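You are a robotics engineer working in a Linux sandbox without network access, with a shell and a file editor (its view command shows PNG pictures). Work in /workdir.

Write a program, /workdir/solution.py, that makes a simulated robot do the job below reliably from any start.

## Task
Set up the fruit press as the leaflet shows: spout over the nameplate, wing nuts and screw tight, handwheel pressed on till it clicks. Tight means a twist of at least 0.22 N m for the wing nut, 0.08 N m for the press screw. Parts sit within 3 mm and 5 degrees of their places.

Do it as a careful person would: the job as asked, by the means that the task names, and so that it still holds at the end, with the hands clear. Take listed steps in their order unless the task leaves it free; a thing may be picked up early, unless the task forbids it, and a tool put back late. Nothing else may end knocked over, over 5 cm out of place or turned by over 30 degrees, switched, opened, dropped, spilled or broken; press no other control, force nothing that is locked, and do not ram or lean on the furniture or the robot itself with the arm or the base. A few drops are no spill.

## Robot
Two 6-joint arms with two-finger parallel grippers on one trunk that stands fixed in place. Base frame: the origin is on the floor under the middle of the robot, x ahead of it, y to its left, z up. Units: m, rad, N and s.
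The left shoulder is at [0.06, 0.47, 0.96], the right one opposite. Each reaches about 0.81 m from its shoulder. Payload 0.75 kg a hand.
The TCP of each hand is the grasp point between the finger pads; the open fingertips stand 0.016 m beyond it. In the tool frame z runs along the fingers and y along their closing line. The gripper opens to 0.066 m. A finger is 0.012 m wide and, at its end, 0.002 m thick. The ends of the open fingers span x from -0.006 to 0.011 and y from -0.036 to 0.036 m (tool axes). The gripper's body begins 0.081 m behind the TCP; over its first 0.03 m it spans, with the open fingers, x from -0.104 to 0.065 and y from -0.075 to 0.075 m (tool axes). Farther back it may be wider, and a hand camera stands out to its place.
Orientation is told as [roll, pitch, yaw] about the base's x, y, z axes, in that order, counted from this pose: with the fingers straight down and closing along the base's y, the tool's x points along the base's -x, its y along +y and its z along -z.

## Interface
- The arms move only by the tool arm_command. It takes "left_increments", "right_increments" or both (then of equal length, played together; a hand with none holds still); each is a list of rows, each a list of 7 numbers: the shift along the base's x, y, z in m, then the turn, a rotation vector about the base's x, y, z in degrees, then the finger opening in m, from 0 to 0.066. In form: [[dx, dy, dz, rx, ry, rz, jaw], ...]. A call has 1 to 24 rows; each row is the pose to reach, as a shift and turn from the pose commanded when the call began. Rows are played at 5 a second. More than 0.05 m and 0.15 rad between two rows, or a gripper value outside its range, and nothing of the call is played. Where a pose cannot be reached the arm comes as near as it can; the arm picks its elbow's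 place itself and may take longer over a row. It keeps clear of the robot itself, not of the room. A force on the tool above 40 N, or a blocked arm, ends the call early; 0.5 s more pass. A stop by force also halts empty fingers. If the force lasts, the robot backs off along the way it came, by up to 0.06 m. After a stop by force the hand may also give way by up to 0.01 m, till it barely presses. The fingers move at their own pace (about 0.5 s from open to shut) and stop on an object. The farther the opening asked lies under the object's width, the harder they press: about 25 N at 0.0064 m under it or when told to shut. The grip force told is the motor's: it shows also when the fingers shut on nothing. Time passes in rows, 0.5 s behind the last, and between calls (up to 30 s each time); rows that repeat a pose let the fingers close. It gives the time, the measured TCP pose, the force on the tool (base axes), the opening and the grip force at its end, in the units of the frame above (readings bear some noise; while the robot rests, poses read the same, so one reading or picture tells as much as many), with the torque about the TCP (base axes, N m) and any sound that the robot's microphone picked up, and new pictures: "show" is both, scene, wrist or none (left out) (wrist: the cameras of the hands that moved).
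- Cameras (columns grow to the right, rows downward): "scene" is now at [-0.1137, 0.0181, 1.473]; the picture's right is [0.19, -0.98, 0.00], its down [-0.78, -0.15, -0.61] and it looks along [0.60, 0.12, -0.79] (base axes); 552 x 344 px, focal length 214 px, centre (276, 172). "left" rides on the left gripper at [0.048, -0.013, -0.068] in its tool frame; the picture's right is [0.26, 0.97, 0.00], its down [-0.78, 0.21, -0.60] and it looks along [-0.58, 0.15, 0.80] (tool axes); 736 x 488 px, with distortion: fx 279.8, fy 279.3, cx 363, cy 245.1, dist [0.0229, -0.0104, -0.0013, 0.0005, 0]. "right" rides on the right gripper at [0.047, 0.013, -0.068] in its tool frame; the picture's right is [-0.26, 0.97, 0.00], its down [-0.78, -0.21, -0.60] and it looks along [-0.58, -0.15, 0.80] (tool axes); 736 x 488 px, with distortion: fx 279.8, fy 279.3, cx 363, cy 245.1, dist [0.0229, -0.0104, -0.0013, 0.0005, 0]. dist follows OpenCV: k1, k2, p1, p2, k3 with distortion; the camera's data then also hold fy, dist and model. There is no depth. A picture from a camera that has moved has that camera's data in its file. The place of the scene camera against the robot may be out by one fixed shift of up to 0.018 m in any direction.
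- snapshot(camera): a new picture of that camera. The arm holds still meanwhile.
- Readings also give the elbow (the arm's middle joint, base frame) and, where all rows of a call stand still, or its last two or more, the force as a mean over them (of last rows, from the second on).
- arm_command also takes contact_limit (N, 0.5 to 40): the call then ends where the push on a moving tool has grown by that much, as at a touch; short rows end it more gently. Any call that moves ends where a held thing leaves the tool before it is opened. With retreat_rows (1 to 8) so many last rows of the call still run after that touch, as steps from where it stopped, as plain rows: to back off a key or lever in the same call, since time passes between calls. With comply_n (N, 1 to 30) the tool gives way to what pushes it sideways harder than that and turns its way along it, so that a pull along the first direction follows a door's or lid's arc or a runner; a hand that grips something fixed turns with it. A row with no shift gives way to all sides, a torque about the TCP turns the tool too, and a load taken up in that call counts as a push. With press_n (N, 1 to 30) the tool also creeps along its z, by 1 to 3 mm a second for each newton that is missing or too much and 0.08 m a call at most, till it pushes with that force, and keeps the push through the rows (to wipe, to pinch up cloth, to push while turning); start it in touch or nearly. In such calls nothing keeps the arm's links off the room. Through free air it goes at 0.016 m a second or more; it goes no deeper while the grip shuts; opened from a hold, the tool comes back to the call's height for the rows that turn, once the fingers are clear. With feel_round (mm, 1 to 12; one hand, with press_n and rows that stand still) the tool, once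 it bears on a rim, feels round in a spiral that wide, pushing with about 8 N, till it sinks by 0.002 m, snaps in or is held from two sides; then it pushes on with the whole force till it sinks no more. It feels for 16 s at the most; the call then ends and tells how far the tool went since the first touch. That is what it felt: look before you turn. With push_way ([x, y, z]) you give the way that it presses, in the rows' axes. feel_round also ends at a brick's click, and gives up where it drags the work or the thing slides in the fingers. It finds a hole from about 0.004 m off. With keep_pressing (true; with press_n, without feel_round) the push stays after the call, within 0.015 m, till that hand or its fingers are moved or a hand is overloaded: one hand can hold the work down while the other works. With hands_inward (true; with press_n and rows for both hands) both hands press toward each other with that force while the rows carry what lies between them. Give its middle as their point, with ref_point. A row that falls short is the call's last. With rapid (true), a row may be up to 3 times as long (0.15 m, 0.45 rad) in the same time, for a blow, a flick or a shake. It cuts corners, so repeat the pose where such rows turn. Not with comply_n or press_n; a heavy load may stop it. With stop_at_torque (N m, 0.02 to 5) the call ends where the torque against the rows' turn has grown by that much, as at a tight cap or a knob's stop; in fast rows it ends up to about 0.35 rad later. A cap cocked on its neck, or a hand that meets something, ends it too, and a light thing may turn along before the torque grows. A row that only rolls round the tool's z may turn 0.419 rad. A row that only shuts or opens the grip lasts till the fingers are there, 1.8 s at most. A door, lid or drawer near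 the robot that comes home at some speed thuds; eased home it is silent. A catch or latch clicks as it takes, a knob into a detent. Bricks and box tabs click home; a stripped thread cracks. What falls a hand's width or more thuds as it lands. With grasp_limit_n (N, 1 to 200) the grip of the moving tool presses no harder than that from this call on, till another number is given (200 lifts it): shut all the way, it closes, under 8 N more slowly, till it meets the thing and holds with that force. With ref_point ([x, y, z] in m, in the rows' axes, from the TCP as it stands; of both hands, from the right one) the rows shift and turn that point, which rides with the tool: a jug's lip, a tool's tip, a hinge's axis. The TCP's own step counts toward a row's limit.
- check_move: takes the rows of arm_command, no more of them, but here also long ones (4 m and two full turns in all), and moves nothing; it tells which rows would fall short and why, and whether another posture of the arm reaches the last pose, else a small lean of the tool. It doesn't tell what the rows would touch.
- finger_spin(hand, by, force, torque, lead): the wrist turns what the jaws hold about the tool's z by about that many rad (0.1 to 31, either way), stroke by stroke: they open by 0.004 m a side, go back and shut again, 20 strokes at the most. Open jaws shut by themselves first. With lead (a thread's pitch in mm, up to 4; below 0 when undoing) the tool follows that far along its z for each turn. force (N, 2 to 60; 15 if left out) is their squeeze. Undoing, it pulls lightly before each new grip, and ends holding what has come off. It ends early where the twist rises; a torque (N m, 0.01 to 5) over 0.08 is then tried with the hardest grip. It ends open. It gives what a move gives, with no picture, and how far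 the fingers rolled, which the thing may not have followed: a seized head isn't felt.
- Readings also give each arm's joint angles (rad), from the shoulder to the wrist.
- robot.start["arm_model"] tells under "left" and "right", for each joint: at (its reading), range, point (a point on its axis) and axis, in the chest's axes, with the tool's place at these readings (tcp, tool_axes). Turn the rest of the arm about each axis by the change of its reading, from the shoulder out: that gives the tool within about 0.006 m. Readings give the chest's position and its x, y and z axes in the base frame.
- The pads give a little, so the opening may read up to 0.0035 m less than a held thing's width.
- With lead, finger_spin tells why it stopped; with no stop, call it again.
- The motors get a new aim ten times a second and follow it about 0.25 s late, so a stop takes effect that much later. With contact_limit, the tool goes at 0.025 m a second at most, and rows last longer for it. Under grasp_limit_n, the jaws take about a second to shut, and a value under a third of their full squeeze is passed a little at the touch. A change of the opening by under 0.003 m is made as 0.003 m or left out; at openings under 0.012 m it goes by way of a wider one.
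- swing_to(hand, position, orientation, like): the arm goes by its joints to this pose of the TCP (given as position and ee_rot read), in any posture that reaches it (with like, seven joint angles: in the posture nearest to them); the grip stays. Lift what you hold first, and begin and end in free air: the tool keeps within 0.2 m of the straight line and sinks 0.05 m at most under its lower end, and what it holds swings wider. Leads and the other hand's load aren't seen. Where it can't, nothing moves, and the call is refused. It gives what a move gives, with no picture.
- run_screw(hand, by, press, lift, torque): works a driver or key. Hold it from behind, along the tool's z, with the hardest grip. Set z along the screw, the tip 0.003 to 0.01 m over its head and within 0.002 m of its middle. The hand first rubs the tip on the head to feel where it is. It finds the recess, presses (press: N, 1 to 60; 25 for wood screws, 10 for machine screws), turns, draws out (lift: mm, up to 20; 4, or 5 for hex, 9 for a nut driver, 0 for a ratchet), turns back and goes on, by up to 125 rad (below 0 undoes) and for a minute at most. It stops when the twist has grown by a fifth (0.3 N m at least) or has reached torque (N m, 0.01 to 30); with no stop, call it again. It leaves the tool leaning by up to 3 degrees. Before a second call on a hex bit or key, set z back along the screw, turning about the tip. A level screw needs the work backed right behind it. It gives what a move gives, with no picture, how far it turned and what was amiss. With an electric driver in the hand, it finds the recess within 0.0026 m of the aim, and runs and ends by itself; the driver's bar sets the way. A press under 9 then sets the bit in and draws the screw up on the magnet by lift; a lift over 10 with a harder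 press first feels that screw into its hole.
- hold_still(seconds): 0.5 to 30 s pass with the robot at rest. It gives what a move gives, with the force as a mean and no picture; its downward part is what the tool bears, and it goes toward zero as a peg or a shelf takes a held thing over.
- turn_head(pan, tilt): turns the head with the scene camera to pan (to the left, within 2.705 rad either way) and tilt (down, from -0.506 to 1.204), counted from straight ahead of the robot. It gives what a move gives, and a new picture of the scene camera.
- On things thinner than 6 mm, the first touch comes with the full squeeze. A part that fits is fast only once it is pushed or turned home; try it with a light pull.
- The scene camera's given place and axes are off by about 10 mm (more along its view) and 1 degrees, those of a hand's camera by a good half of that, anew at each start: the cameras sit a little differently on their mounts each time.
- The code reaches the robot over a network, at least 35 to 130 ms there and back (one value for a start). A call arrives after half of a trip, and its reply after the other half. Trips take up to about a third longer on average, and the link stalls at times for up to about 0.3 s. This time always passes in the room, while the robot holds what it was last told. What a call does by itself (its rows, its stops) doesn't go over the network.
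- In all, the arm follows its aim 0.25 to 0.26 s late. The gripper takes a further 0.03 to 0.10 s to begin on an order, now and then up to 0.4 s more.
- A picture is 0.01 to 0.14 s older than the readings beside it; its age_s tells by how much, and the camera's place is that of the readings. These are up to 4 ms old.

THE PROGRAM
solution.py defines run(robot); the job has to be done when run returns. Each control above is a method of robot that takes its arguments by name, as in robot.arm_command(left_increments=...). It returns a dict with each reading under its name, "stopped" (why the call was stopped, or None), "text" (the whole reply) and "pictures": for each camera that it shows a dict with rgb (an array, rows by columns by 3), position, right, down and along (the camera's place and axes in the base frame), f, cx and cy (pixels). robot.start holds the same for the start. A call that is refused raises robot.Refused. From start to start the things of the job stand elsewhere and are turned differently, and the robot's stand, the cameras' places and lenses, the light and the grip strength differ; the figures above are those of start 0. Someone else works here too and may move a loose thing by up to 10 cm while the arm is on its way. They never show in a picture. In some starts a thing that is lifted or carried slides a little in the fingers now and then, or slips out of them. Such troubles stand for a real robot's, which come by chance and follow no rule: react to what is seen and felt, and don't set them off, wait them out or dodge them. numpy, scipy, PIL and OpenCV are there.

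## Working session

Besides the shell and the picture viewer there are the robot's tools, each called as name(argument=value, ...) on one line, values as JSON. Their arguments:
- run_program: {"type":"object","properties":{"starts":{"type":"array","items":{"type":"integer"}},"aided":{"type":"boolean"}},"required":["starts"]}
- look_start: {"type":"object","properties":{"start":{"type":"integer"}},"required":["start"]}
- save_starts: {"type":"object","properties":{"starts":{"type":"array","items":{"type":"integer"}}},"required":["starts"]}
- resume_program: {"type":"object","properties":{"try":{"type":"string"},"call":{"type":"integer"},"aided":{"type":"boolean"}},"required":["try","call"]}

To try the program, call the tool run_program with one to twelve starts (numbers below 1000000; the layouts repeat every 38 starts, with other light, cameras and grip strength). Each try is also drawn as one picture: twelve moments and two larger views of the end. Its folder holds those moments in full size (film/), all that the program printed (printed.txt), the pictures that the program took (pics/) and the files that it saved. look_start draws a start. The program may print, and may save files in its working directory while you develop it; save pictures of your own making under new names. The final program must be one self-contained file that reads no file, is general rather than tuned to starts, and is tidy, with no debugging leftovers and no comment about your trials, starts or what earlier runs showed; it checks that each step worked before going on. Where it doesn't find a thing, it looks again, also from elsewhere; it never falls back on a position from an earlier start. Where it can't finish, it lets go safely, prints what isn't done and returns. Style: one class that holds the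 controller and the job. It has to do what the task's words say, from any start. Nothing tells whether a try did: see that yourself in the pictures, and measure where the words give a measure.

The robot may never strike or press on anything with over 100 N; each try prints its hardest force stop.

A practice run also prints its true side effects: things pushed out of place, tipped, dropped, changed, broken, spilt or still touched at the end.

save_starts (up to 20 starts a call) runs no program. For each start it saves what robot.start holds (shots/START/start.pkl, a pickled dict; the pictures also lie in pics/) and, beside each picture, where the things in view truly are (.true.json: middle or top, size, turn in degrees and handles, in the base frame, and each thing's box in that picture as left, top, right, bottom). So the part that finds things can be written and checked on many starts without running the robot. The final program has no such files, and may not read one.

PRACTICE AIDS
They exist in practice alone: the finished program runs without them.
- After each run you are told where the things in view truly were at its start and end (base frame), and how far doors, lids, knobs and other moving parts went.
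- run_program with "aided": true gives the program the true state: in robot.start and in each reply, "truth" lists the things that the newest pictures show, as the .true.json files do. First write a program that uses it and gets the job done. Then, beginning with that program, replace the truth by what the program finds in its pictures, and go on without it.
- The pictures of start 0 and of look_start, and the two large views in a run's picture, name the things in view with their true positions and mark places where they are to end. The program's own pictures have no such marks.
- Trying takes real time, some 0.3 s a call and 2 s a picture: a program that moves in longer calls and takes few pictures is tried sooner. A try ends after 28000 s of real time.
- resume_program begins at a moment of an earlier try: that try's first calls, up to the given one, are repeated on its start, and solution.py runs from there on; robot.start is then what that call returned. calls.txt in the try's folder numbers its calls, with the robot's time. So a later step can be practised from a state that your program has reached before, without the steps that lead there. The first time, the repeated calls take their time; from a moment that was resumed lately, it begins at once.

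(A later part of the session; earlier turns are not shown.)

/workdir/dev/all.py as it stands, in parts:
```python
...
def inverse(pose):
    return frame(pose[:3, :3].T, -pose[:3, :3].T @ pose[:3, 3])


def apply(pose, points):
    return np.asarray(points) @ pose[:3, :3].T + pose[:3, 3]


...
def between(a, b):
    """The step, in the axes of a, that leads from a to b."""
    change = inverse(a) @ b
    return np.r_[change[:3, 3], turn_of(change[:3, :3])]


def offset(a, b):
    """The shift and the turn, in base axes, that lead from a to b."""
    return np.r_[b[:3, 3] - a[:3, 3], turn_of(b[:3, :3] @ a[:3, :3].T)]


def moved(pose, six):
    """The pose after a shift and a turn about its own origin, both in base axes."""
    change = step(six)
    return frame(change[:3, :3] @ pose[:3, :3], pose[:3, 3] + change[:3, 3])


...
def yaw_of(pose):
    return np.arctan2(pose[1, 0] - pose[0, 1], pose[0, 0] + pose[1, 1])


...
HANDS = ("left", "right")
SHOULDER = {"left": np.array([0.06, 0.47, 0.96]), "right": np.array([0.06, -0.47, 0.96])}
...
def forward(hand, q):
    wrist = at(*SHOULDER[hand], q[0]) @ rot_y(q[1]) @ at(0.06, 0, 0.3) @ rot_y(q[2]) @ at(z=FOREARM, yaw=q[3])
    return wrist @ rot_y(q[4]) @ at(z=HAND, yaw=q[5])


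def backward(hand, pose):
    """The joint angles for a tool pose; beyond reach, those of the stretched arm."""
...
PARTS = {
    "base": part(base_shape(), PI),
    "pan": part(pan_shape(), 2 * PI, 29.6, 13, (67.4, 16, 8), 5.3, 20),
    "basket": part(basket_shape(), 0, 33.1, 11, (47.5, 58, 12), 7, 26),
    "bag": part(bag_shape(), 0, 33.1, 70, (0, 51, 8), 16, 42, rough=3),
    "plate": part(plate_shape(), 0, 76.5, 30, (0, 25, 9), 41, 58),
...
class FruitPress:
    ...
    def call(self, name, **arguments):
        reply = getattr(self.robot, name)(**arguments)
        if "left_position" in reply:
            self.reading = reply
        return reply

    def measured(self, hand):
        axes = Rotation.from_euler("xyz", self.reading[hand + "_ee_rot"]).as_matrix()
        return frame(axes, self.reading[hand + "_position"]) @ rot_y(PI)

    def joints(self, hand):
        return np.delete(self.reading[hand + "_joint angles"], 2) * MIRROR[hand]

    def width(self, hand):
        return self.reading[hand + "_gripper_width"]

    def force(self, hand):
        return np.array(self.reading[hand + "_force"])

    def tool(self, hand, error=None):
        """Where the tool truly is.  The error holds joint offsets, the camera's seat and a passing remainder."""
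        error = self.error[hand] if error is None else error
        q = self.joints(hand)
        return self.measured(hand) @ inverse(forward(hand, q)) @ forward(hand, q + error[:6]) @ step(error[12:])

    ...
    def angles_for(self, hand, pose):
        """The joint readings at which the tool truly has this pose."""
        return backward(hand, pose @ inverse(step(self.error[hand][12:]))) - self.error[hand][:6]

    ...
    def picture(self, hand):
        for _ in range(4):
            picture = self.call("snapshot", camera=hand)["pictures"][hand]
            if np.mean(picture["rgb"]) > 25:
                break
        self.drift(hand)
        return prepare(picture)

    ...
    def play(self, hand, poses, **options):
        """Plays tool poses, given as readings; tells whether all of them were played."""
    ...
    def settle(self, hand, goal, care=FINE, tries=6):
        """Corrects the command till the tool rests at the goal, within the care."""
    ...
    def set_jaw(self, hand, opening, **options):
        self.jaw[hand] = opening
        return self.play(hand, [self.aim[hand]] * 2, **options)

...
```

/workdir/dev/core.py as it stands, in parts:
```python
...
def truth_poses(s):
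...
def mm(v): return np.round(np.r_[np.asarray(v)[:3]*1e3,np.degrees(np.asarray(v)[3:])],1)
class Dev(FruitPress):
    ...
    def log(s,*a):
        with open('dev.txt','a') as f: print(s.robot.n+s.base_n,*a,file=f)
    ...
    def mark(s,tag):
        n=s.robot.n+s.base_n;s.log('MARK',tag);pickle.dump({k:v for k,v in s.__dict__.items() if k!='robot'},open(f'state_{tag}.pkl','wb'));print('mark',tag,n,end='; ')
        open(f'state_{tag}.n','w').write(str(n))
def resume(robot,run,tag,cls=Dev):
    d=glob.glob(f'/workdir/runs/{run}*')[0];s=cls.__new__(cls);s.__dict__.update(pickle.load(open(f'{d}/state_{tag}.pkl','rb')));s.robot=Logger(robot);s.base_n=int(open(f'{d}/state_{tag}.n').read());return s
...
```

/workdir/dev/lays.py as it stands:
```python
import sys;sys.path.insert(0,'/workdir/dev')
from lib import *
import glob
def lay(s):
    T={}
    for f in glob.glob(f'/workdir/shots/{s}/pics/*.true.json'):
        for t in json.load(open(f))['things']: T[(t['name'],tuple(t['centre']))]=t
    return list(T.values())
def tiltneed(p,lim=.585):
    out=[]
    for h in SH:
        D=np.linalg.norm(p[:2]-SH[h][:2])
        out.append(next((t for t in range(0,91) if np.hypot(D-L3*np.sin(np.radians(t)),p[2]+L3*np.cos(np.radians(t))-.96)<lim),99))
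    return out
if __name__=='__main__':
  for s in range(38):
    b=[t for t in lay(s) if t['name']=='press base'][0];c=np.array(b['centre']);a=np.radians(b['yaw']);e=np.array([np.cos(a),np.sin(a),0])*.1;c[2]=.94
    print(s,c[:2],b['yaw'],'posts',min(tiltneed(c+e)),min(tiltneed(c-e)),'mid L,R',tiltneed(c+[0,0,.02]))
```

View /workdir/dev/v.png

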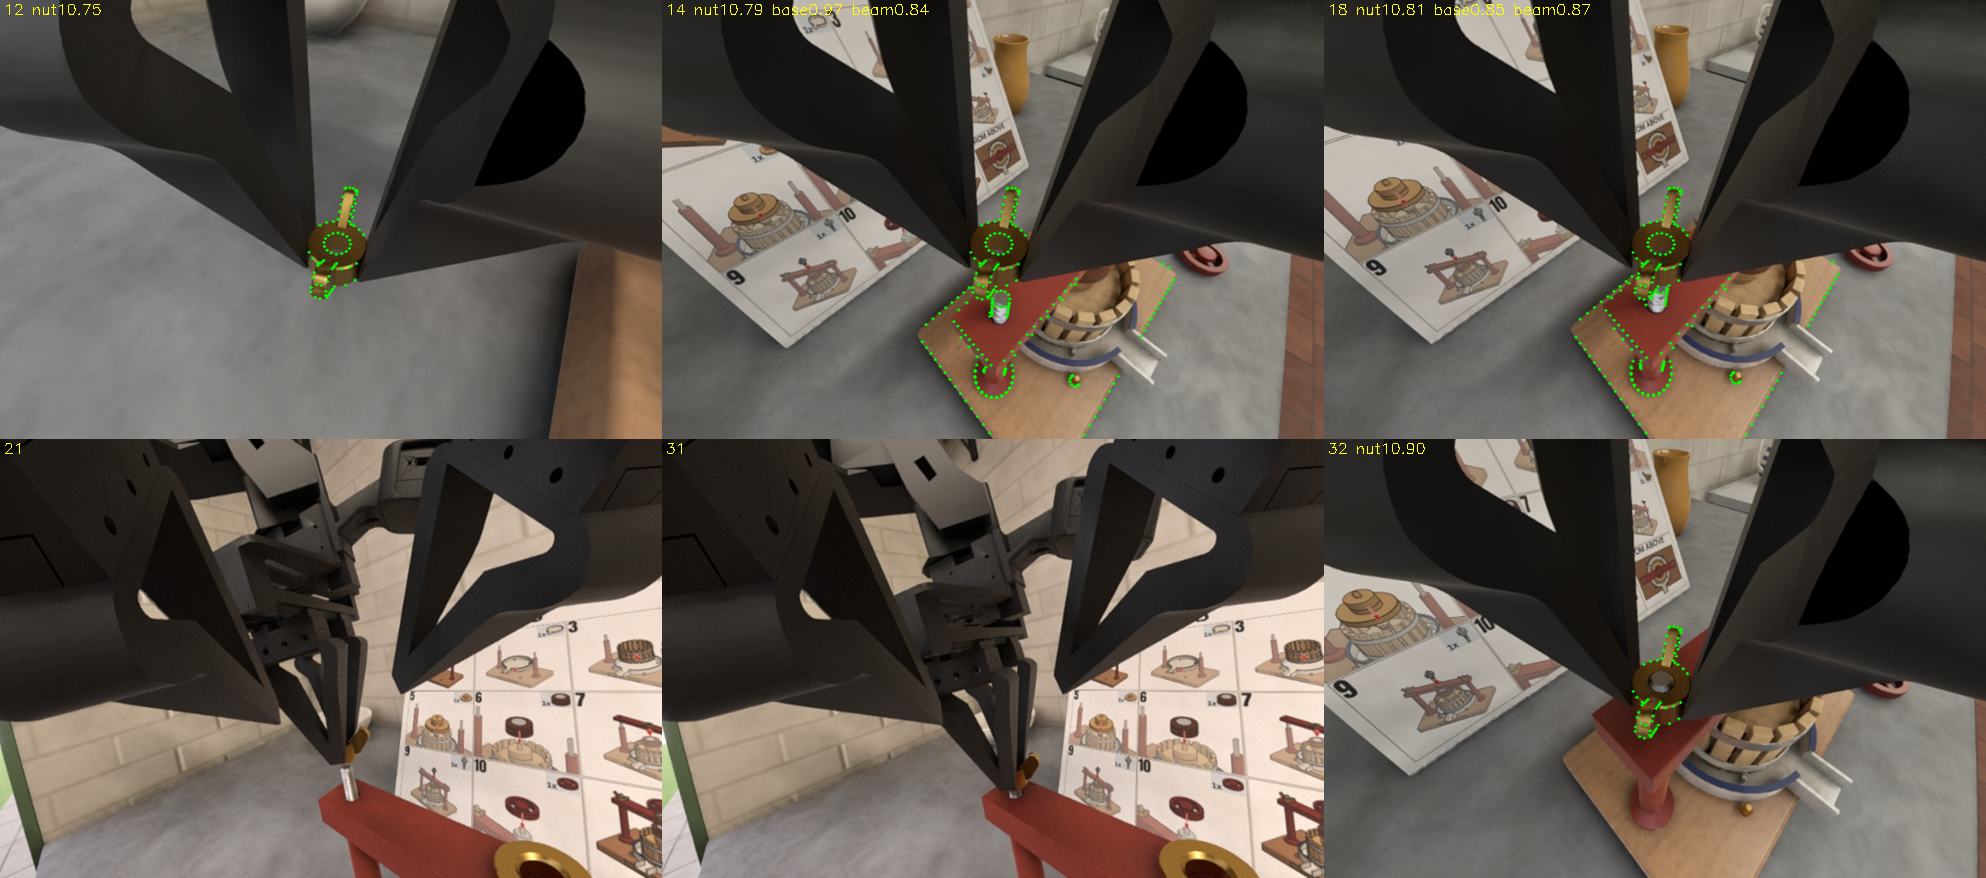

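```bash
cd /workdir; cat >> dev/exp.py <<'E'
def follow(s,h,poses,**k):
    qs=[s.angles_for(h,p) for p in poses];now=backward(h,s.measured(h));lag=backward(h,s.aim[h])-now;out=[]
    for q in qs:
        ch=q-now;lag=np.where(np.abs(ch)>.002,s.lag(h,q,ch),lag);now=np.where(np.abs(ch)>.002,q,now);out.append(forward(h,q+lag))
    rows=[];last=s.aim[h]
    for p in out:
        w=offset(last,p);n=int(max(np.linalg.norm(w[:3])/.04,np.linalg.norm(w[3:])/.14))+1;rows+=[moved(last,w*(i+1)/n) for i in range(n)];last=p
    return s.play(h,rows+rows[-1:],**k)
def truth(s,h,name):
    r=s.call('snapshot',camera=h);return [(t['centre'],t['yaw'],t['tilt']) for t in r['truth'] if NAMES.get(t['name'])==name and t['centre'][2]>.85]
E
cat > solution.py <<'E'
import sys; sys.path.insert(0,'/workdir/dev')
from exp import *
def run(robot):
    s=resume(robot,'020','nd');name='nut1';spec=PARTS[name];h='left'
    seat=s.where['base']@at(-.1,0,spec.seat);G=inverse(s.held[h].pose);yaw=yaw_of(inverse(seat)@s.tool(h)@s.held[h].pose)
    P=lambda y,z:seat@at(z=z,yaw=y)@G
    height=lambda:(inverse(seat)@s.tool(h)@inverse(G))[2,3]
    def st(tag): s.log(tag,mm(between(seat,s.tool(h)@inverse(G)))[:3],np.degrees(yaw_of(inverse(seat)@s.tool(h)@inverse(G))).round(),'f',s.force(h),'t',s.reading[h+'_ft_torque'],'w',s.width(h),'q6',s.joints(h)[5])
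    def arc(a,z,**k):
        nonlocal yaw
        n=int(abs(a)/.12)+1;ok=follow(s,h,[P(yaw+a*(i+1)/n,z) for i in range(n)],**k);yaw+=a;return ok
    s.log(truth(s,h,'nut'));first=True
    for stroke in range(14):
        for i in range(2 if first else 4):
            ok=arc(-PI/4,height()-.002,stop_at_torque=.4);st('turn')
            if not ok: break
        s.log(truth(s,h,'nut'));first=False
        if not ok or abs(s.reading[h+'_ft_torque'][2])>.3: break
        z=height();s.set_jaw(h,.054);st('open');arc(PI,z+.001);s.settle(h,P(yaw,z),FAIR,2);s.set_jaw(h,0);st('shut')
    s.picture('right');s.mark('nt')
E
```

```text
(no output)
```

resume_program(try="runs/020_start94", call=326, aided=true)

```text
start 94: the program ran to its end; ended at 425 s after 4 calls; force stops 0; side effects: press nut1 is still touched; picture: runs/021_start94/film.png
truly, at the start (base frame, m): press base middle [0.426, -0.032, 0.833], turned -95.0 degrees; juice pan middle [0.551, 0.318, 0.752], turned 83.0 degrees; slatted basket middle [0.321, -0.402, 0.775], turned 116.0 degrees; apple pulp bag middle [0.491, -0.27, 0.77], turned -98.0 degrees; pressing plate middle [0.364, 0.401, 0.763], turned -83.0 degrees; thrust block middle [0.279, 0.267, 0.753], turned 10.0 degrees; press beam middle [0.28, -0.022, 0.752], turned -94.0 degrees; wing nut middle [0.431, 0.173, 0.75], turned -161.0 degrees; wing nut middle [0.335, 0.144, 0.75], turned -70.0 degrees; press screw middle [0.549, -0.436, 0.751], turned 102.0 degrees; handwheel middle [0.313, -0.225, 0.75], turned -46.0 degrees; screw holder middle [0.396, -0.275, 0.765], turned -90.0 degrees; fruit press leaflet middle [0.707, -0.029, 0.873], turned -91.0 degrees
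truly, at the end (base frame, m): press base middle [0.426, -0.032, 0.833], turned -95.0 degrees; juice pan middle [0.412, -0.032, 0.782], turned -95.0 degrees; slatted basket middle [0.426, -0.033, 0.809], turned -155.0 degrees; pressing plate middle [0.426, -0.033, 0.839], turned -170.0 degrees; thrust block middle [0.426, -0.033, 0.865], turned 69.0 degrees; press beam middle [0.427, -0.032, 0.902], turned -95.0 degrees; wing nut middle [0.434, 0.067, 0.923], turned 91.0 degrees; wing nut middle [0.335, 0.144, 0.75], turned -70.0 degrees; press screw middle [0.549, -0.436, 0.751], turned 102.0 degrees; handwheel middle [0.313, -0.225, 0.75], turned -46.0 degrees; fruit press leaflet middle [0.707, -0.029, 0.873], turned -91.0 degrees; screw holder middle [0.396, -0.275, 0.765], turned -90.0 degrees
mark nt 330;
```

```bash
cd /workdir; cat runs/021*/dev.txt | cut -c1-300 | sed 's/  */ /g' | grep -v settle
```

```text
327 [([0.434, 0.067, 0.923], 115.0, 0)]
328 STOP arm_command stopped in row 6 (left hand): the torque grew by the amount asked; the commanded pose is now the measured one ['stopped in row 6 (left hand): the torque grew by the amount asked; the commanded pose is now the measured one']
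328 turn [1. 0.1 5.9] -174.0 f [ 2.7 -3.2 5.6] t [-0.03, 0.22, -0.03] w 0.0166 q6 0.815
329 [([0.434, 0.067, 0.923], 91.0, 0)]
330 MARK nt
```

```bash
cd /workdir; sed -i 's/,stop_at_torque=.4//; s/            if not ok: break/            if not ok or abs(s.reading[h+"_ft_torque"][2])>.3: break/' solution.py
```

```text
(no output)
```

resume_program(try="runs/020_start94", call=326, aided=true)

```text
start 94: the program ran to its end; ended at 425 s after 4 calls; force stops 0; side effects: press nut1 is still touched; picture: runs/022_start94/film.png
truly, at the start (base frame, m): press base middle [0.426, -0.032, 0.833], turned -95.0 degrees; juice pan middle [0.551, 0.318, 0.752], turned 83.0 degrees; slatted basket middle [0.321, -0.402, 0.775], turned 116.0 degrees; apple pulp bag middle [0.491, -0.27, 0.77], turned -98.0 degrees; pressing plate middle [0.364, 0.401, 0.763], turned -83.0 degrees; thrust block middle [0.279, 0.267, 0.753], turned 10.0 degrees; press beam middle [0.28, -0.022, 0.752], turned -94.0 degrees; wing nut middle [0.431, 0.173, 0.75], turned -161.0 degrees; wing nut middle [0.335, 0.144, 0.75], turned -70.0 degrees; press screw middle [0.549, -0.436, 0.751], turned 102.0 degrees; handwheel middle [0.313, -0.225, 0.75], turned -46.0 degrees; screw holder middle [0.396, -0.275, 0.765], turned -90.0 degrees; fruit press leaflet middle [0.707, -0.029, 0.873], turned -91.0 degrees
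truly, at the end (base frame, m): press base middle [0.426, -0.03, 0.833], turned -96.0 degrees; juice pan middle [0.412, -0.03, 0.782], turned -96.0 degrees; slatted basket middle [0.426, -0.031, 0.809], turned -156.0 degrees; pressing plate middle [0.426, -0.031, 0.839], turned -171.0 degrees; thrust block middle [0.426, -0.03, 0.865], turned 68.0 degrees; press beam middle [0.426, -0.03, 0.902], turned -96.0 degrees; wing nut middle [0.436, 0.07, 0.923], turned 77.0 degrees; wing nut middle [0.335, 0.144, 0.75], turned -70.0 degrees; press screw middle [0.549, -0.436, 0.751], turned 102.0 degrees; handwheel middle [0.313, -0.225, 0.75], turned -46.0 degrees; fruit press leaflet middle [0.707, -0.029, 0.873], turned -91.0 degrees; screw holder middle [0.396, -0.275, 0.765], turned -90.0 degrees
mark nt 330;
```

```bash
cd /workdir; cat runs/022*/dev.txt | cut -c1-300 | sed 's/  */ /g' | grep -v settle
```

```text
327 [([0.434, 0.067, 0.923], 115.0, 0)]
328 turn [-1.2 2.5 5.8] 172.0 f [-2.6 3. 1.7] t [-1.17, 1.42, 0.87] w 0.0166 q6 1.077
329 [([0.436, 0.07, 0.923], 78.0, 0)]
330 MARK nt
```

View /workdir/runs/022_start94/film.png

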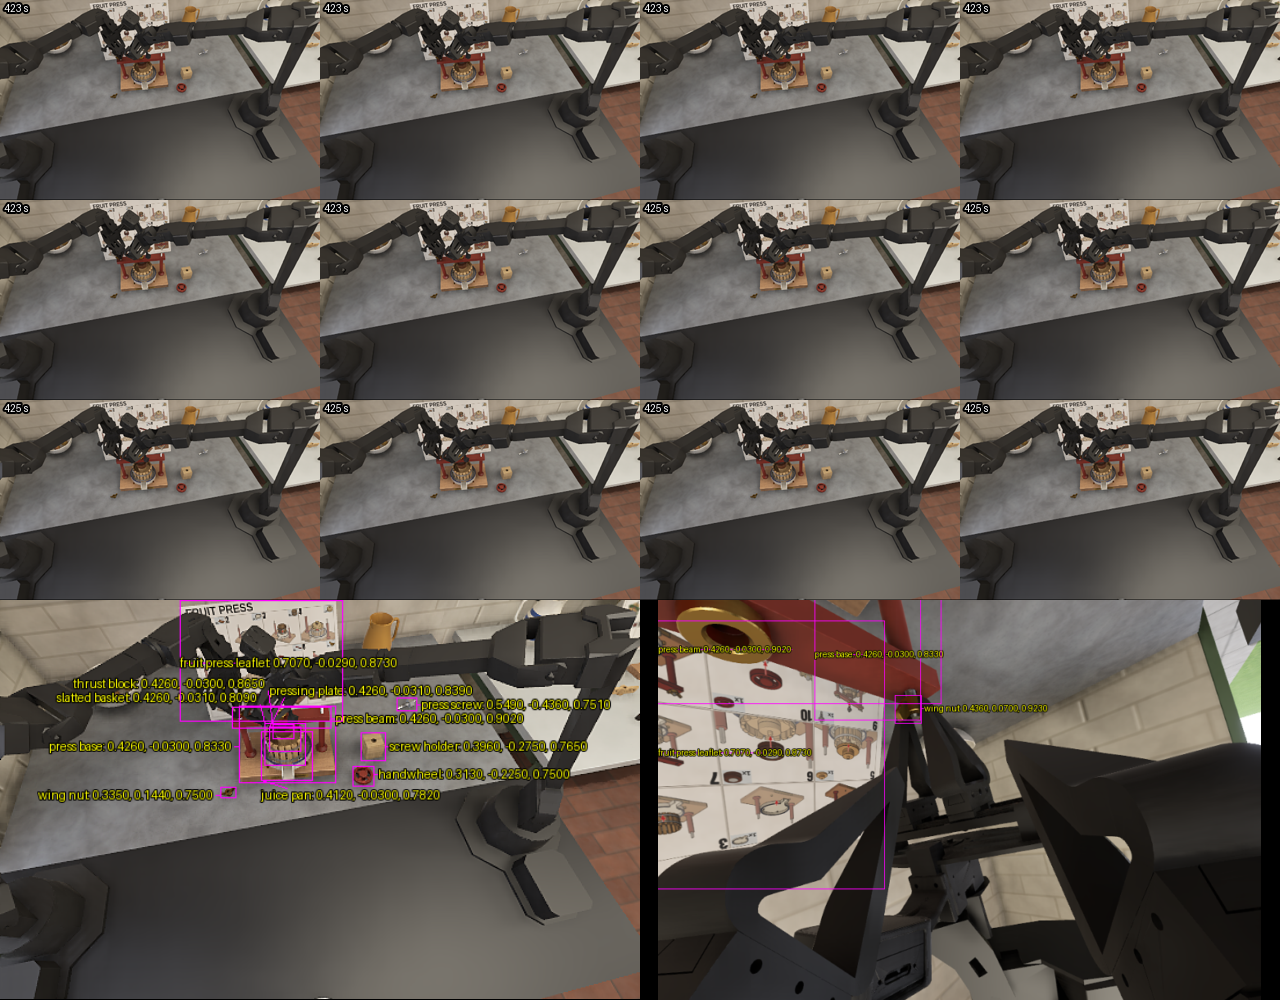

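```bash
cd /workdir; sed -i "s/    s.log(truth(s,h,'nut'));first=True/    s.park('right');s.log(truth(s,h,'nut'));first=True/; s/s.picture('right');s.mark('nt')/s.mark('nt')/" solution.py
```

```text
(no output)
```

resume_program(try="runs/020_start94", call=326, aided=true)

```text
start 94: the program ran to its end; ended at 622 s after 104 calls; force stops 0; side effects: press nut1 is still touched; picture: runs/023_start94/film.png
truly, at the start (base frame, m): press base middle [0.426, -0.032, 0.833], turned -95.0 degrees; juice pan middle [0.551, 0.318, 0.752], turned 83.0 degrees; slatted basket middle [0.321, -0.402, 0.775], turned 116.0 degrees; apple pulp bag middle [0.491, -0.27, 0.77], turned -98.0 degrees; pressing plate middle [0.364, 0.401, 0.763], turned -83.0 degrees; thrust block middle [0.279, 0.267, 0.753], turned 10.0 degrees; press beam middle [0.28, -0.022, 0.752], turned -94.0 degrees; wing nut middle [0.431, 0.173, 0.75], turned -161.0 degrees; wing nut middle [0.335, 0.144, 0.75], turned -70.0 degrees; press screw middle [0.549, -0.436, 0.751], turned 102.0 degrees; handwheel middle [0.313, -0.225, 0.75], turned -46.0 degrees; screw holder middle [0.396, -0.275, 0.765], turned -90.0 degrees; fruit press leaflet middle [0.707, -0.029, 0.873], turned -91.0 degrees
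truly, at the end (base frame, m): press base middle [0.474, -0.03, 0.833], turned -116.0 degrees; juice pan middle [0.461, -0.025, 0.782], turned -116.0 degrees; slatted basket middle [0.474, -0.032, 0.809], turned -176.0 degrees; apple pulp bag middle [0.476, -0.03, 0.804], turned -132.0 degrees; pressing plate middle [0.475, -0.031, 0.839], turned 169.0 degrees; thrust block middle [0.476, -0.031, 0.865], turned 48.0 degrees; press beam middle [0.475, -0.031, 0.902], turned -116.0 degrees; wing nut middle [0.335, 0.144, 0.75], turned -70.0 degrees; press screw middle [0.549, -0.436, 0.751], turned 102.0 degrees; handwheel middle [0.313, -0.225, 0.75], turned -46.0 degrees; fruit press leaflet middle [0.707, -0.029, 0.873], turned -91.0 degrees; screw holder middle [0.396, -0.275, 0.765], turned -90.0 degrees
mark nt 430;
```

```bash
cd /workdir; cat runs/023*/dev.txt | cut -c1-300 | sed 's/  */ /g' | grep -v settle
```

```text
328 [([0.434, 0.067, 0.923], 115.0, 0)]
329 turn [1.1 0.1 5.9] 165.0 f [-2.2 1.5 2. ] t [-0.03, 0.07, 0.06] w 0.0166 q6 1.175
330 turn [1.7 0.1 5.9] 120.0 f [-4.8 3. 3. ] t [-0.24, -0.02, 0.08] w 0.0166 q6 1.958
331 [([0.434, 0.067, 0.923], 26.0, 0)]
332 open [ 0.5 -0.4 1.2] 120.0 f [-4.4 3.1 -0.4] t [-0.07, 0.0, -0.03] w 0.0536 q6 1.958
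335 shut [-0.3 -0.4 4.2] -60.0 f [-3.9 5.3 -0.1] t [-0.17, -0.07, -0.02] w 0.0166 q6 -1.243
336 turn [-0.4 -0.2 3.8] -105.0 f [ 1.7 -3.9 1.4] t [0.15, -0.03, 0.03] w 0.0166 q6 -0.449
337 turn [ 0.5 -0. 3.8] -150.0 f [-2.9 3.6 2. ] t [-0.08, 0.01, 0.05] w 0.0166 q6 0.368
338 turn [1. 0.1 3.6] 165.0 f [-4. 3.1 1.4] t [-0.1, 0.02, 0.05] w 0.0166 q6 1.173
339 turn [ 1.5 -0.1 3.6] 120.0 f [-5.9 5.4 1.3] t [-0.15, -0.14, 0.07] w 0.0166 q6 1.958
340 [([0.434, 0.068, 0.922], -154.0, 0)]
341 open [0.3 0.4 1.2] 120.0 f [-0.1 1.2 1.3] t [0.03, -0.01, 0.0] w 0.0536 q6 1.96
344 shut [-0.2 -0.5 2.1] -60.0 f [-2.8 3.2 0.3] t [-0.08, -0.05, -0.01] w 0.0166 q6 -1.239
345 turn [-0.5 -0.2 1.8] -105.0 f [ 4.3 -4.8 3. ] t [0.2, 0.08, 0.05] w 0.0166 q6 -0.45
346 turn [ 0.1 -0.1 1.6] -150.0 f [-3.8 3.7 2.6] t [-0.14, -0.03, 0.07] w 0.0166 q6 0.372
347 turn [ 0.8 -0.1 1.5] 165.0 f [-4.8 3.6 1.6] t [-0.07, -0.19, 0.02] w 0.0166 q6 1.183
348 turn [ 1.2 -0.2 1.5] 120.0 f [-4.3 2.6 2.5] t [-0.2, -0.04, 0.08] w 0.0166 q6 1.96
349 [([0.434, 0.068, 0.922], 26.0, 0)]
350 open [ 0.4 -0.1 -0.7] 120.0 f [-3.7 3.1 0. ] t [-0.11, -0.04, 0.01] w 0.0536 q6 1.96
353 shut [-0.9 -0.1 -0.1] -60.0 f [-1.8 2.4 0.2] t [-0.07, 0.04, -0.05] w 0.0166 q6 -1.244
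354 turn [-0.3 0.4 -0.6] -105.0 f [ 3.9 -4.8 -1.1] t [-0.04, 0.03, 0.04] w 0.0166 q6 -0.45
355 turn [ 0.9 0.3 -0.8] -150.0 f [-4.8 3.6 2.2] t [-0.07, -0.22, 0.02] w 0.0166 q6 0.377
356 turn [ 1.7 -0.2 -1. ] 165.0 f [-2.6 1.9 1.5] t [-0.03, -0.02, 0.05] w 0.0166 q6 1.182
357 turn [ 1.9 -0.9 -1. ] 120.0 f [-4.5 2.7 1.1] t [-0.12, -0.04, 0.07] w 0.0166 q6 1.96
358 [([0.434, 0.068, 0.921], -154.0, 0)]
359 open [ 0.4 -0.6 -2.1] 120.0 f [-4.6 4.2 2.5] t [-0.16, -0.09, 0.01] w 0.0536 q6 1.967
364 shut [ 22.5 -20.5 -2.8] -62.0 f [-11.7 -2.3 0.8] t [0.11, -0.05, 0.07] w 0.0 q6 -1.269
365 turn [ 15. -14.6 -6.8] -106.0 f [-6.9 -5.8 2.3] t [0.14, 0.19, -0.02] w 0.0 q6 -0.466
366 turn [ 11.4 -11.1 -6. ] -150.0 f [-14.4 6.4 4.2] t [-0.07, -0.11, 0.03] w 0.0 q6 0.367
367 turn [ 4.1 -3.7 -6. ] 167.0 f [-15.9 8.3 5. ] t [-0.04, -0.21, 0.21] w 0.0 q6 1.157
368 turn [-6.9 3.8 -4.4] 123.0 f [-16.2 12.9 6.7] t [-0.2, -0.19, 0.16] w 0.0 q6 1.941
369 [([0.463, 0.072, 0.921], -101.0, 0)]
370 open [-7.9 0.3 -3.2] 122.0 f [-1. 0.7 3.8] t [0.06, 0.09, -0.02] w 0.0533 q6 1.939
375 shut [-10.4 11.8 -6.5] -58.0 f [-1.4 2.2 0.2] t [-0.05, -0.04, -0.05] w 0.0 q6 -1.265
376 turn [-7.2 11.2 -9.4] -103.0 f [ 4.5 -5.6 0.4] t [0.1, 0.05, 0.02] w 0.0 q6 -0.461
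377 turn [ -7.7 10.8 -11.2] -148.0 f [-3.3 2. 0.2] t [0.06, 0.01, -0.01] w 0.0 q6 0.37
378 turn [ -7.8 10.6 -13.8] 167.0 f [-4.1 2.7 -1.6] t [0.02, -0.07, 0.03] w 0.0 q6 1.182
379 turn [ -8.7 12.5 -16.3] 122.0 f [-6.4 5.4 -0.6] t [-0.12, -0.05, 0.04] w 0.0 q6 1.953
380 [([0.481, 0.07, 0.921], -98.0, 0)]
381 open [-16.2 13.9 -14.7] 123.0 f [-3.2 5.1 10.1] t [-0.09, -0.14, -0.02] w 0.0518 q6 1.955
386 shut [ -4.3 6.4 -15.6] -59.0 f [ 0.3 -0.1 -0.1] t [-0.04, -0.08, -0.03] w 0.0 q6 -1.264
387 turn [ -2. 4.3 -20.4] -104.0 f [ 5.8 -5.8 0. ] t [0.16, 0.07, 0.04] w 0.0 q6 -0.457
388 turn [ -2.5 4.2 -23.1] -149.0 f [-3.8 3.5 -0.1] t [-0.01, -0.09, -0.01] w 0.0 q6 0.382
389 turn [ -2. 4. -26.] 166.0 f [-4.1 3.7 -0.9] t [0.0, -0.01, -0.01] w 0.0 q6 1.19
390 turn [ -4. 5. -28.1] 121.0 f [-5.7 5.4 -0.9] t [-0.07, -0.06, 0.03] w 0.0 q6 1.967
391 [([0.493, 0.065, 0.921], -104.0, 0)]
392 open [ -5.3 3.4 -28. ] 121.0 f [-6.1 6. 3.1] t [-0.12, -0.09, 0.03] w 0.0533 q6 1.969
397 shut [ -0.5 4.4 -29.7] -59.0 f [-2.9 2.9 0.5] t [-0.11, -0.04, -0.01] w 0.0 q6 -1.265
398 turn [ 0.3 2.4 -33.2] -105.0 f [ 4.6 -5.1 -0.4] t [0.13, 0.05, 0.01] w 0.0 q6 -0.454
399 turn [ -0.8 1.4 -36.4] -150.0 f [-4.8 4.7 -1. ] t [-0.07, -0.11, -0.02] w 0.0 q6 0.38
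400 turn [ -0.2 0.7 -38.9] 165.0 f [-4.6 3.8 -0.5] t [-0.06, -0.08, -0.01] w 0.0 q6 1.196
401 turn [ -0.9 2.3 -41.4] 120.0 f [-3. 3.9 0.8] t [-0.08, -0.05, 0.0] w 0.0 q6 1.974
402 [([0.493, 0.065, 0.921], -107.0, 0)]
403 open [ -2.5 -0.3 -39.8] 120.0 f [-8.8 9.9 6.9] t [-0.55, -0.53, 0.08] w 0.0518 q6 1.974
408 shut [ 0.3 2.9 -41. ] -60.0 f [-1.4 2. 0.2] t [-0.04, 0.02, 0.0] w 0.0 q6 -1.265
409 turn [ -0.6 1.1 -44. ] -105.0 f [ 4.1 -5.1 -0.9] t [0.09, 0.06, -0.02] w 0.0 q6 -0.459
410 turn [ 0.1 0.6 -46.1] -150.0 f [-4. 3. 0.4] t [-0.05, -0.08, -0.01] w 0.0 q6 0.377
411 turn [ 0.4 0.9 -49.4] 165.0 f [-3.2 2.5 0.4] t [0.05, -0.01, -0.01] w 0.0 q6 1.197
412 turn [ -0.1 1.7 -52.8] 120.0 f [-5.4 4.7 -0.9] t [-0.11, -0.06, 0.01] w 0.0 q6 1.977
413 [([0.496, 0.065, 0.921], -108.0, 0)]
414 open [ -1.8 0.6 -50. ] 120.0 f [-10.1 10.5 4.4] t [-0.47, -0.55, 0.09] w 0.0522 q6 1.979
417 shut [ -0. 0.9 -52.7] -60.0 f [-3.5 4.5 0.9] t [-0.08, -0.03, 0.02] w 0.0 q6 -1.267
418 turn [ 0.3 1.4 -57.4] -105.0 f [ 4.1 -4.7 -0.3] t [0.0, 0.06, 0.0] w 0.0 q6 -0.459
419 turn [ 0.4 0.5 -60.7] -150.0 f [-4.2 4. -1.2] t [-0.07, -0.11, -0.02] w 0.0 q6 0.38
420 turn [ 0.5 0.7 -63.9] 165.0 f [-4.9 4.6 -0.2] t [-0.04, -0.09, 0.01] w 0.0 q6 1.204
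421 turn [ -2.1 3.3 -66.5] 120.0 f [-4.6 5.2 0.2] t [-0.13, -0.03, 0.04] w 0.0 q6 1.979
422 [([0.504, 0.062, 0.921], -110.0, 0)]
423 open [ -3.1 2.3 -67.3] 120.0 f [-5.5 6. 0.5] t [-0.03, -0.1, 0.04] w 0.0536 q6 1.983
426 shut [ -0.5 1.5 -65.9] -60.0 f [-4.1 4.4 0. ] t [-0.09, -0.03, -0.02] w 0.0 q6 -1.267
427 turn [ -0. 1.6 -69.2] -105.0 f [ 4.4 -5.1 -0.5] t [0.1, 0.03, -0.02] w 0.0 q6 -0.459
428 turn [ -0.3 0.9 -72.1] -150.0 f [-4.3 3.9 -0.4] t [-0.04, -0.12, -0.01] w 0.0 q6 0.384
429 turn [ -4.8 1.3 -73.8] 169.0 f [-12. 12.3 3.7] t [-0.72, -0.99, 0.67] w 0.0 q6 1.143
430 [([0.518, 0.06, 0.921], -115.0, 0)]
430 MARK nt
```

```bash
cd /workdir; cat > /tmp/a.py <<'E'
import sys; sys.path.insert(0,'/workdir/dev')
from core import *
from lays import lay
for S in range(38):
    T=truth_poses(S);b=T['base'];D=lambda p:[round(float(np.linalg.norm((p-SHOULDER[h])[:2])),2) for h in HANDS]
    xs=min(apply(p,PARTS[n].shape.corners)[:,0].min() for n,p in T.items())
    lf=[t for t in lay(S) if 'leaflet' in t['name']]
    far={n:min(D(p[:3,3])) for n,p in T.items() if n!='base' and min(D(p[:3,3]))>.6}
    print(S,b[:2,3],round(np.degrees(yaw_of(b))),'D',D(b[:3,3]),'posts',D(apply(b,[.1,0,0])),D(apply(b,[-.1,0,0])),'xmin',round(xs,2),'hold',T['holder'][:2,3] if 'holder' in T else None,'leaf',lf[0]['centre'][:2] if lf else None,far,[n for n in PARTS if n not in T])
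E
python3 /tmp/a.py | sed 's/  */ /g'
```

```text
0 [0.58 0.089] -100 D [0.64, 0.76] posts [0.69, 0.68] [0.61, 0.85] xmin 0.38 hold [ 0.546 -0.175] leaf None {'basket': 0.7, 'bag': 0.64} []
1 [ 0.517 -0.043] -94 D [0.69, 0.63] posts [0.76, 0.56] [0.62, 0.7] xmin 0.28 hold [ 0.446 -0.325] leaf None {} []
2 [0.519 0.024] 106 D [0.64, 0.67] posts [0.56, 0.73] [0.73, 0.63] xmin 0.27 hold [ 0.396 -0.325] leaf None {} []
3 [ 0.472 -0.047] -94 D [0.66, 0.59] posts [0.74, 0.52] [0.59, 0.67] xmin 0.26 hold [ 0.396 -0.325] leaf None {} []
4 [0.545 0.11 ] 179 D [0.6, 0.76] posts [0.53, 0.7] [0.69, 0.82] xmin 0.3 hold [ 0.446 -0.225] leaf None {'basket': 0.61} []
5 [0.505 0.006] -81 D [0.64, 0.65] posts [0.73, 0.6] [0.56, 0.72] xmin 0.21 hold [ 0.396 -0.325] leaf None {} []
6 [ 0.527 -0.024] -101 D [0.68, 0.65] posts [0.74, 0.57] [0.63, 0.73] xmin 0.28 hold [ 0.446 -0.325] leaf None {} []
7 [ 0.458 -0.091] -35 D [0.69, 0.55] posts [0.78, 0.58] [0.59, 0.54] xmin 0.22 hold [ 0.396 -0.375] leaf None {} []
8 [ 0.461 -0.066] 73 D [0.67, 0.57] posts [0.62, 0.66] [0.73, 0.48] xmin 0.17 hold [ 0.346 -0.325] leaf [0.733, 0.02] {'nut1': 0.63} []
9 [ 0.435 -0.018] 13 D [0.62, 0.59] posts [0.66, 0.67] [0.58, 0.51] xmin 0.19 hold [ 0.346 -0.325] leaf None {} []
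10 [0.6 0.171] -107 D [0.62, 0.84] posts [0.65, 0.75] [0.6, 0.93] xmin 0.34 hold [ 0.496 -0.175] leaf None {'basket': 0.7, 'wheel': 0.68} []
11 [ 0.434 -0.075] 13 D [0.66, 0.54] posts [0.7, 0.63] [0.63, 0.46] xmin 0.2 hold [ 0.346 -0.275] leaf [0.7, -0.011] {} []
12 [0.522 0.006] -91 D [0.65, 0.66] posts [0.73, 0.59] [0.59, 0.74] xmin 0.28 hold [ 0.446 -0.275] leaf None {'basket': 0.68, 'nut1': 0.68} []
13 [ 0.499 -0.028] -86 D [0.66, 0.62] posts [0.75, 0.56] [0.59, 0.69] xmin 0.24 hold [ 0.396 -0.325] leaf [0.736, -0.107] {} []
14 [ 0.494 -0.041] -83 D [0.67, 0.61] posts [0.76, 0.55] [0.59, 0.68] xmin 0.26 hold [ 0.446 -0.325] leaf None {'basket': 0.61} []
15 [ 0.58 -0.104] -90 D [0.77, 0.64] posts [0.85, 0.58] [0.7, 0.7] xmin 0.38 hold [ 0.496 -0.375] leaf None {'pan': 0.65} []
16 [0.466 0.028] -91 D [0.6, 0.64] posts [0.68, 0.57] [0.53, 0.72] xmin 0.31 hold [ 0.446 -0.275] leaf None {'basket': 0.62, 'nut2': 0.69} []
17 [0.445 0.146] -78 D [0.5, 0.73] posts [0.59, 0.66] [0.43, 0.8] xmin 0.25 hold [ 0.396 -0.175] leaf None {'screw': 0.68} []
18 [ 0.426 -0.032] -95 D [0.62, 0.57] posts [0.7, 0.49] [0.55, 0.66] xmin 0.25 hold [ 0.396 -0.275] leaf [0.707, -0.029] {} []
19 [0.517 0.009] -96 D [0.65, 0.66] posts [0.72, 0.59] [0.59, 0.74] xmin 0.24 hold [ 0.296 -0.274] leaf None {} []
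20 [0.55 0.028] -116 D [0.66, 0.7] posts [0.69, 0.6] [0.64, 0.79] xmin 0.31 hold [ 0.446 -0.275] leaf None {'bag': 0.62} []
21 [0.496 0.07 ] -90 D [0.59, 0.69] posts [0.66, 0.62] [0.53, 0.77] xmin 0.24 hold [ 0.396 -0.225] leaf None {} []
22 [0.453 0.082] -91 D [0.55, 0.68] posts [0.63, 0.6] [0.49, 0.76] xmin 0.24 hold [ 0.396 -0.225] leaf None {'beam': 0.67} []
23 [ 0.621 -0.06 ] -88 D [0.77, 0.69] posts [0.85, 0.64] [0.7, 0.76] xmin 0.39 hold [ 0.546 -0.375] leaf None {'pan': 0.65, 'basket': 0.66, 'bag': 0.63} []
24 [ 0.594 -0.063] 174 D [0.75, 0.67] posts [0.68, 0.6] [0.83, 0.75] xmin 0.33 hold [ 0.496 -0.275] leaf None {'basket': 0.63} []
25 [ 0.425 -0.075] -95 D [0.66, 0.54] posts [0.74, 0.46] [0.58, 0.62] xmin 0.19 hold [ 0.346 -0.375] leaf [0.717, -0.073] {} ['nut2']
26 [0.448 0.144] -82 D [0.51, 0.73] posts [0.58, 0.65] [0.44, 0.81] xmin 0.24 hold [ 0.396 -0.175] leaf None {} ['nut2']
27 [ 0.498 -0.095] -68 D [0.71, 0.58] posts [0.81, 0.55] [0.62, 0.62] xmin 0.22 hold [ 0.396 -0.375] leaf None {} []
28 [0.443 0.124] 178 D [0.52, 0.71] posts [0.44, 0.66] [0.6, 0.76] xmin 0.2 hold [ 0.346 -0.225] leaf [0.72, 0.121] {} []
29 [ 0.568 -0.079] -93 D [0.75, 0.64] posts [0.82, 0.58] [0.68, 0.71] xmin 0.33 hold [ 0.496 -0.325] leaf None {'bag': 0.68, 'nut2': 0.69} []
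30 [0.553 0.021] -88 D [0.67, 0.7] posts [0.74, 0.63] [0.6, 0.77] xmin 0.3 hold [ 0.446 -0.275] leaf None {'screw': 0.67} []
31 [ 0.534 -0.059] 90 D [0.71, 0.63] posts [0.64, 0.7] [0.79, 0.57] xmin 0.31 hold [ 0.446 -0.325] leaf None {} []
32 [ 0.486 -0.018] -146 D [0.65, 0.62] posts [0.64, 0.52] [0.67, 0.72] xmin 0.21 hold [ 0.396 -0.325] leaf None {} []
33 [ 0.501 -0.027] 81 D [0.66, 0.63] posts [0.61, 0.71] [0.73, 0.55] xmin 0.29 hold [ 0.446 -0.325] leaf [0.736, 0.028] {} []
34 [0.48 0.065] -83 D [0.58, 0.68] posts [0.66, 0.61] [0.51, 0.75] xmin 0.3 hold [ 0.446 -0.225] leaf None {'nut2': 0.65} []
35 [0.508 0.02 ] -95 D [0.63, 0.66] posts [0.7, 0.59] [0.58, 0.75] xmin 0.28 hold [ 0.446 -0.275] leaf None {} []
36 [0.507 0.048] 65 D [0.61, 0.68] posts [0.59, 0.78] [0.65, 0.59] xmin 0.24 hold [ 0.396 -0.225] leaf None {'basket': 0.62} []
37 [0.479 0.042] 170 D [0.6, 0.66] posts [0.52, 0.62] [0.68, 0.72] xmin 0.23 hold [ 0.396 -0.225] leaf None {} []
```

look_start(start=23)

```text
clock: 0.0
left_position: [0.2837, 0.0528, 1.0475]
left_ee_rot: [0.015, 0.007, -0.003]
left_force: [-0.9, 0.3, -0.5]
left_ft_torque: [-0.02, 0.01, 0.0]
left_gripper_width: 0.066
left_grasp_force: 0.1
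left_joint angles: [1.079, 0.431, 0.0, 1.009, 0.0, 1.721, 1.075]
left_elbow: [0.145, 0.3119, 1.2079]
right_position: [0.357, -0.2158, 1.0254]
right_ee_rot: [-0.009, 0.01, 0.004]
right_force: [-0.3, 0.1, -0.1]
right_ft_torque: [-0.02, 0.01, -0.02]
right_gripper_width: 0.066
right_grasp_force: 0.0
right_joint angles: [0.707, 0.12, 0.0, 1.536, 0.0, 1.501, 0.703]
right_elbow: [0.1319, -0.4079, 1.2509]
chest position: [0.0, 0.0001, 0.9602]
chest axes: [[1.0, -0.0002, 0.0], [0.0002, 1.0, 0.0], [0.0, 0.0, 1.0]]
head pan, tilt: [0.15, 0.866]
pictures: runs/024_start23/pics/000_scene.png, runs/024_start23/pics/000_right.png, runs/024_start23/pics/000_left.png
```

```bash
cd /workdir; ls; wc -l src/* dev/*.py; ls runs | tail -30
```

```text
dev
pics
runs
shots
solution.py
src
start0
   259 src/a_geom.py
    26 src/b_grip.py
   115 src/b_parts.py
   119 src/c_cam.py
     6 src/d_const.py
   310 src/e_ctl.py
   121 src/f_skill.py
   956 dev/all.py
    73 dev/core.py
    17 dev/core0.py
    11 dev/crop.py
    74 dev/exp.py
    31 dev/exp_put.py
    48 dev/fitdims.py
    49 dev/harness.py
    24 dev/lag.py
    18 dev/lays.py
    93 dev/lib.py
    16 dev/mos.py
    59 dev/parts0.py
    23 dev/plotlay.py
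    41 dev/settle_test.py
    23 dev/shapes0.py
    15 dev/t1.py
    22 dev/t2.py
    30 dev/t3.py
    32 dev/t4.py
    10 dev/t5.py
    11 dev/t6.py
     7 dev/t7.py
    11 dev/tab.py
   152 dev/vis.py
  2802 total
002_start1
004_start0
005_start8
006_start8
007_start18
008_start19
009_start2
010_start2
011_start18
012_start18
013_start16
013_start25
013_start3
014_start18
015_start18
016_start18
017_start56
017_start94
018_start132
018_start56
018_start94
019_start94
020_start94
021_start94
022_start94
023_start94
024_start23
```

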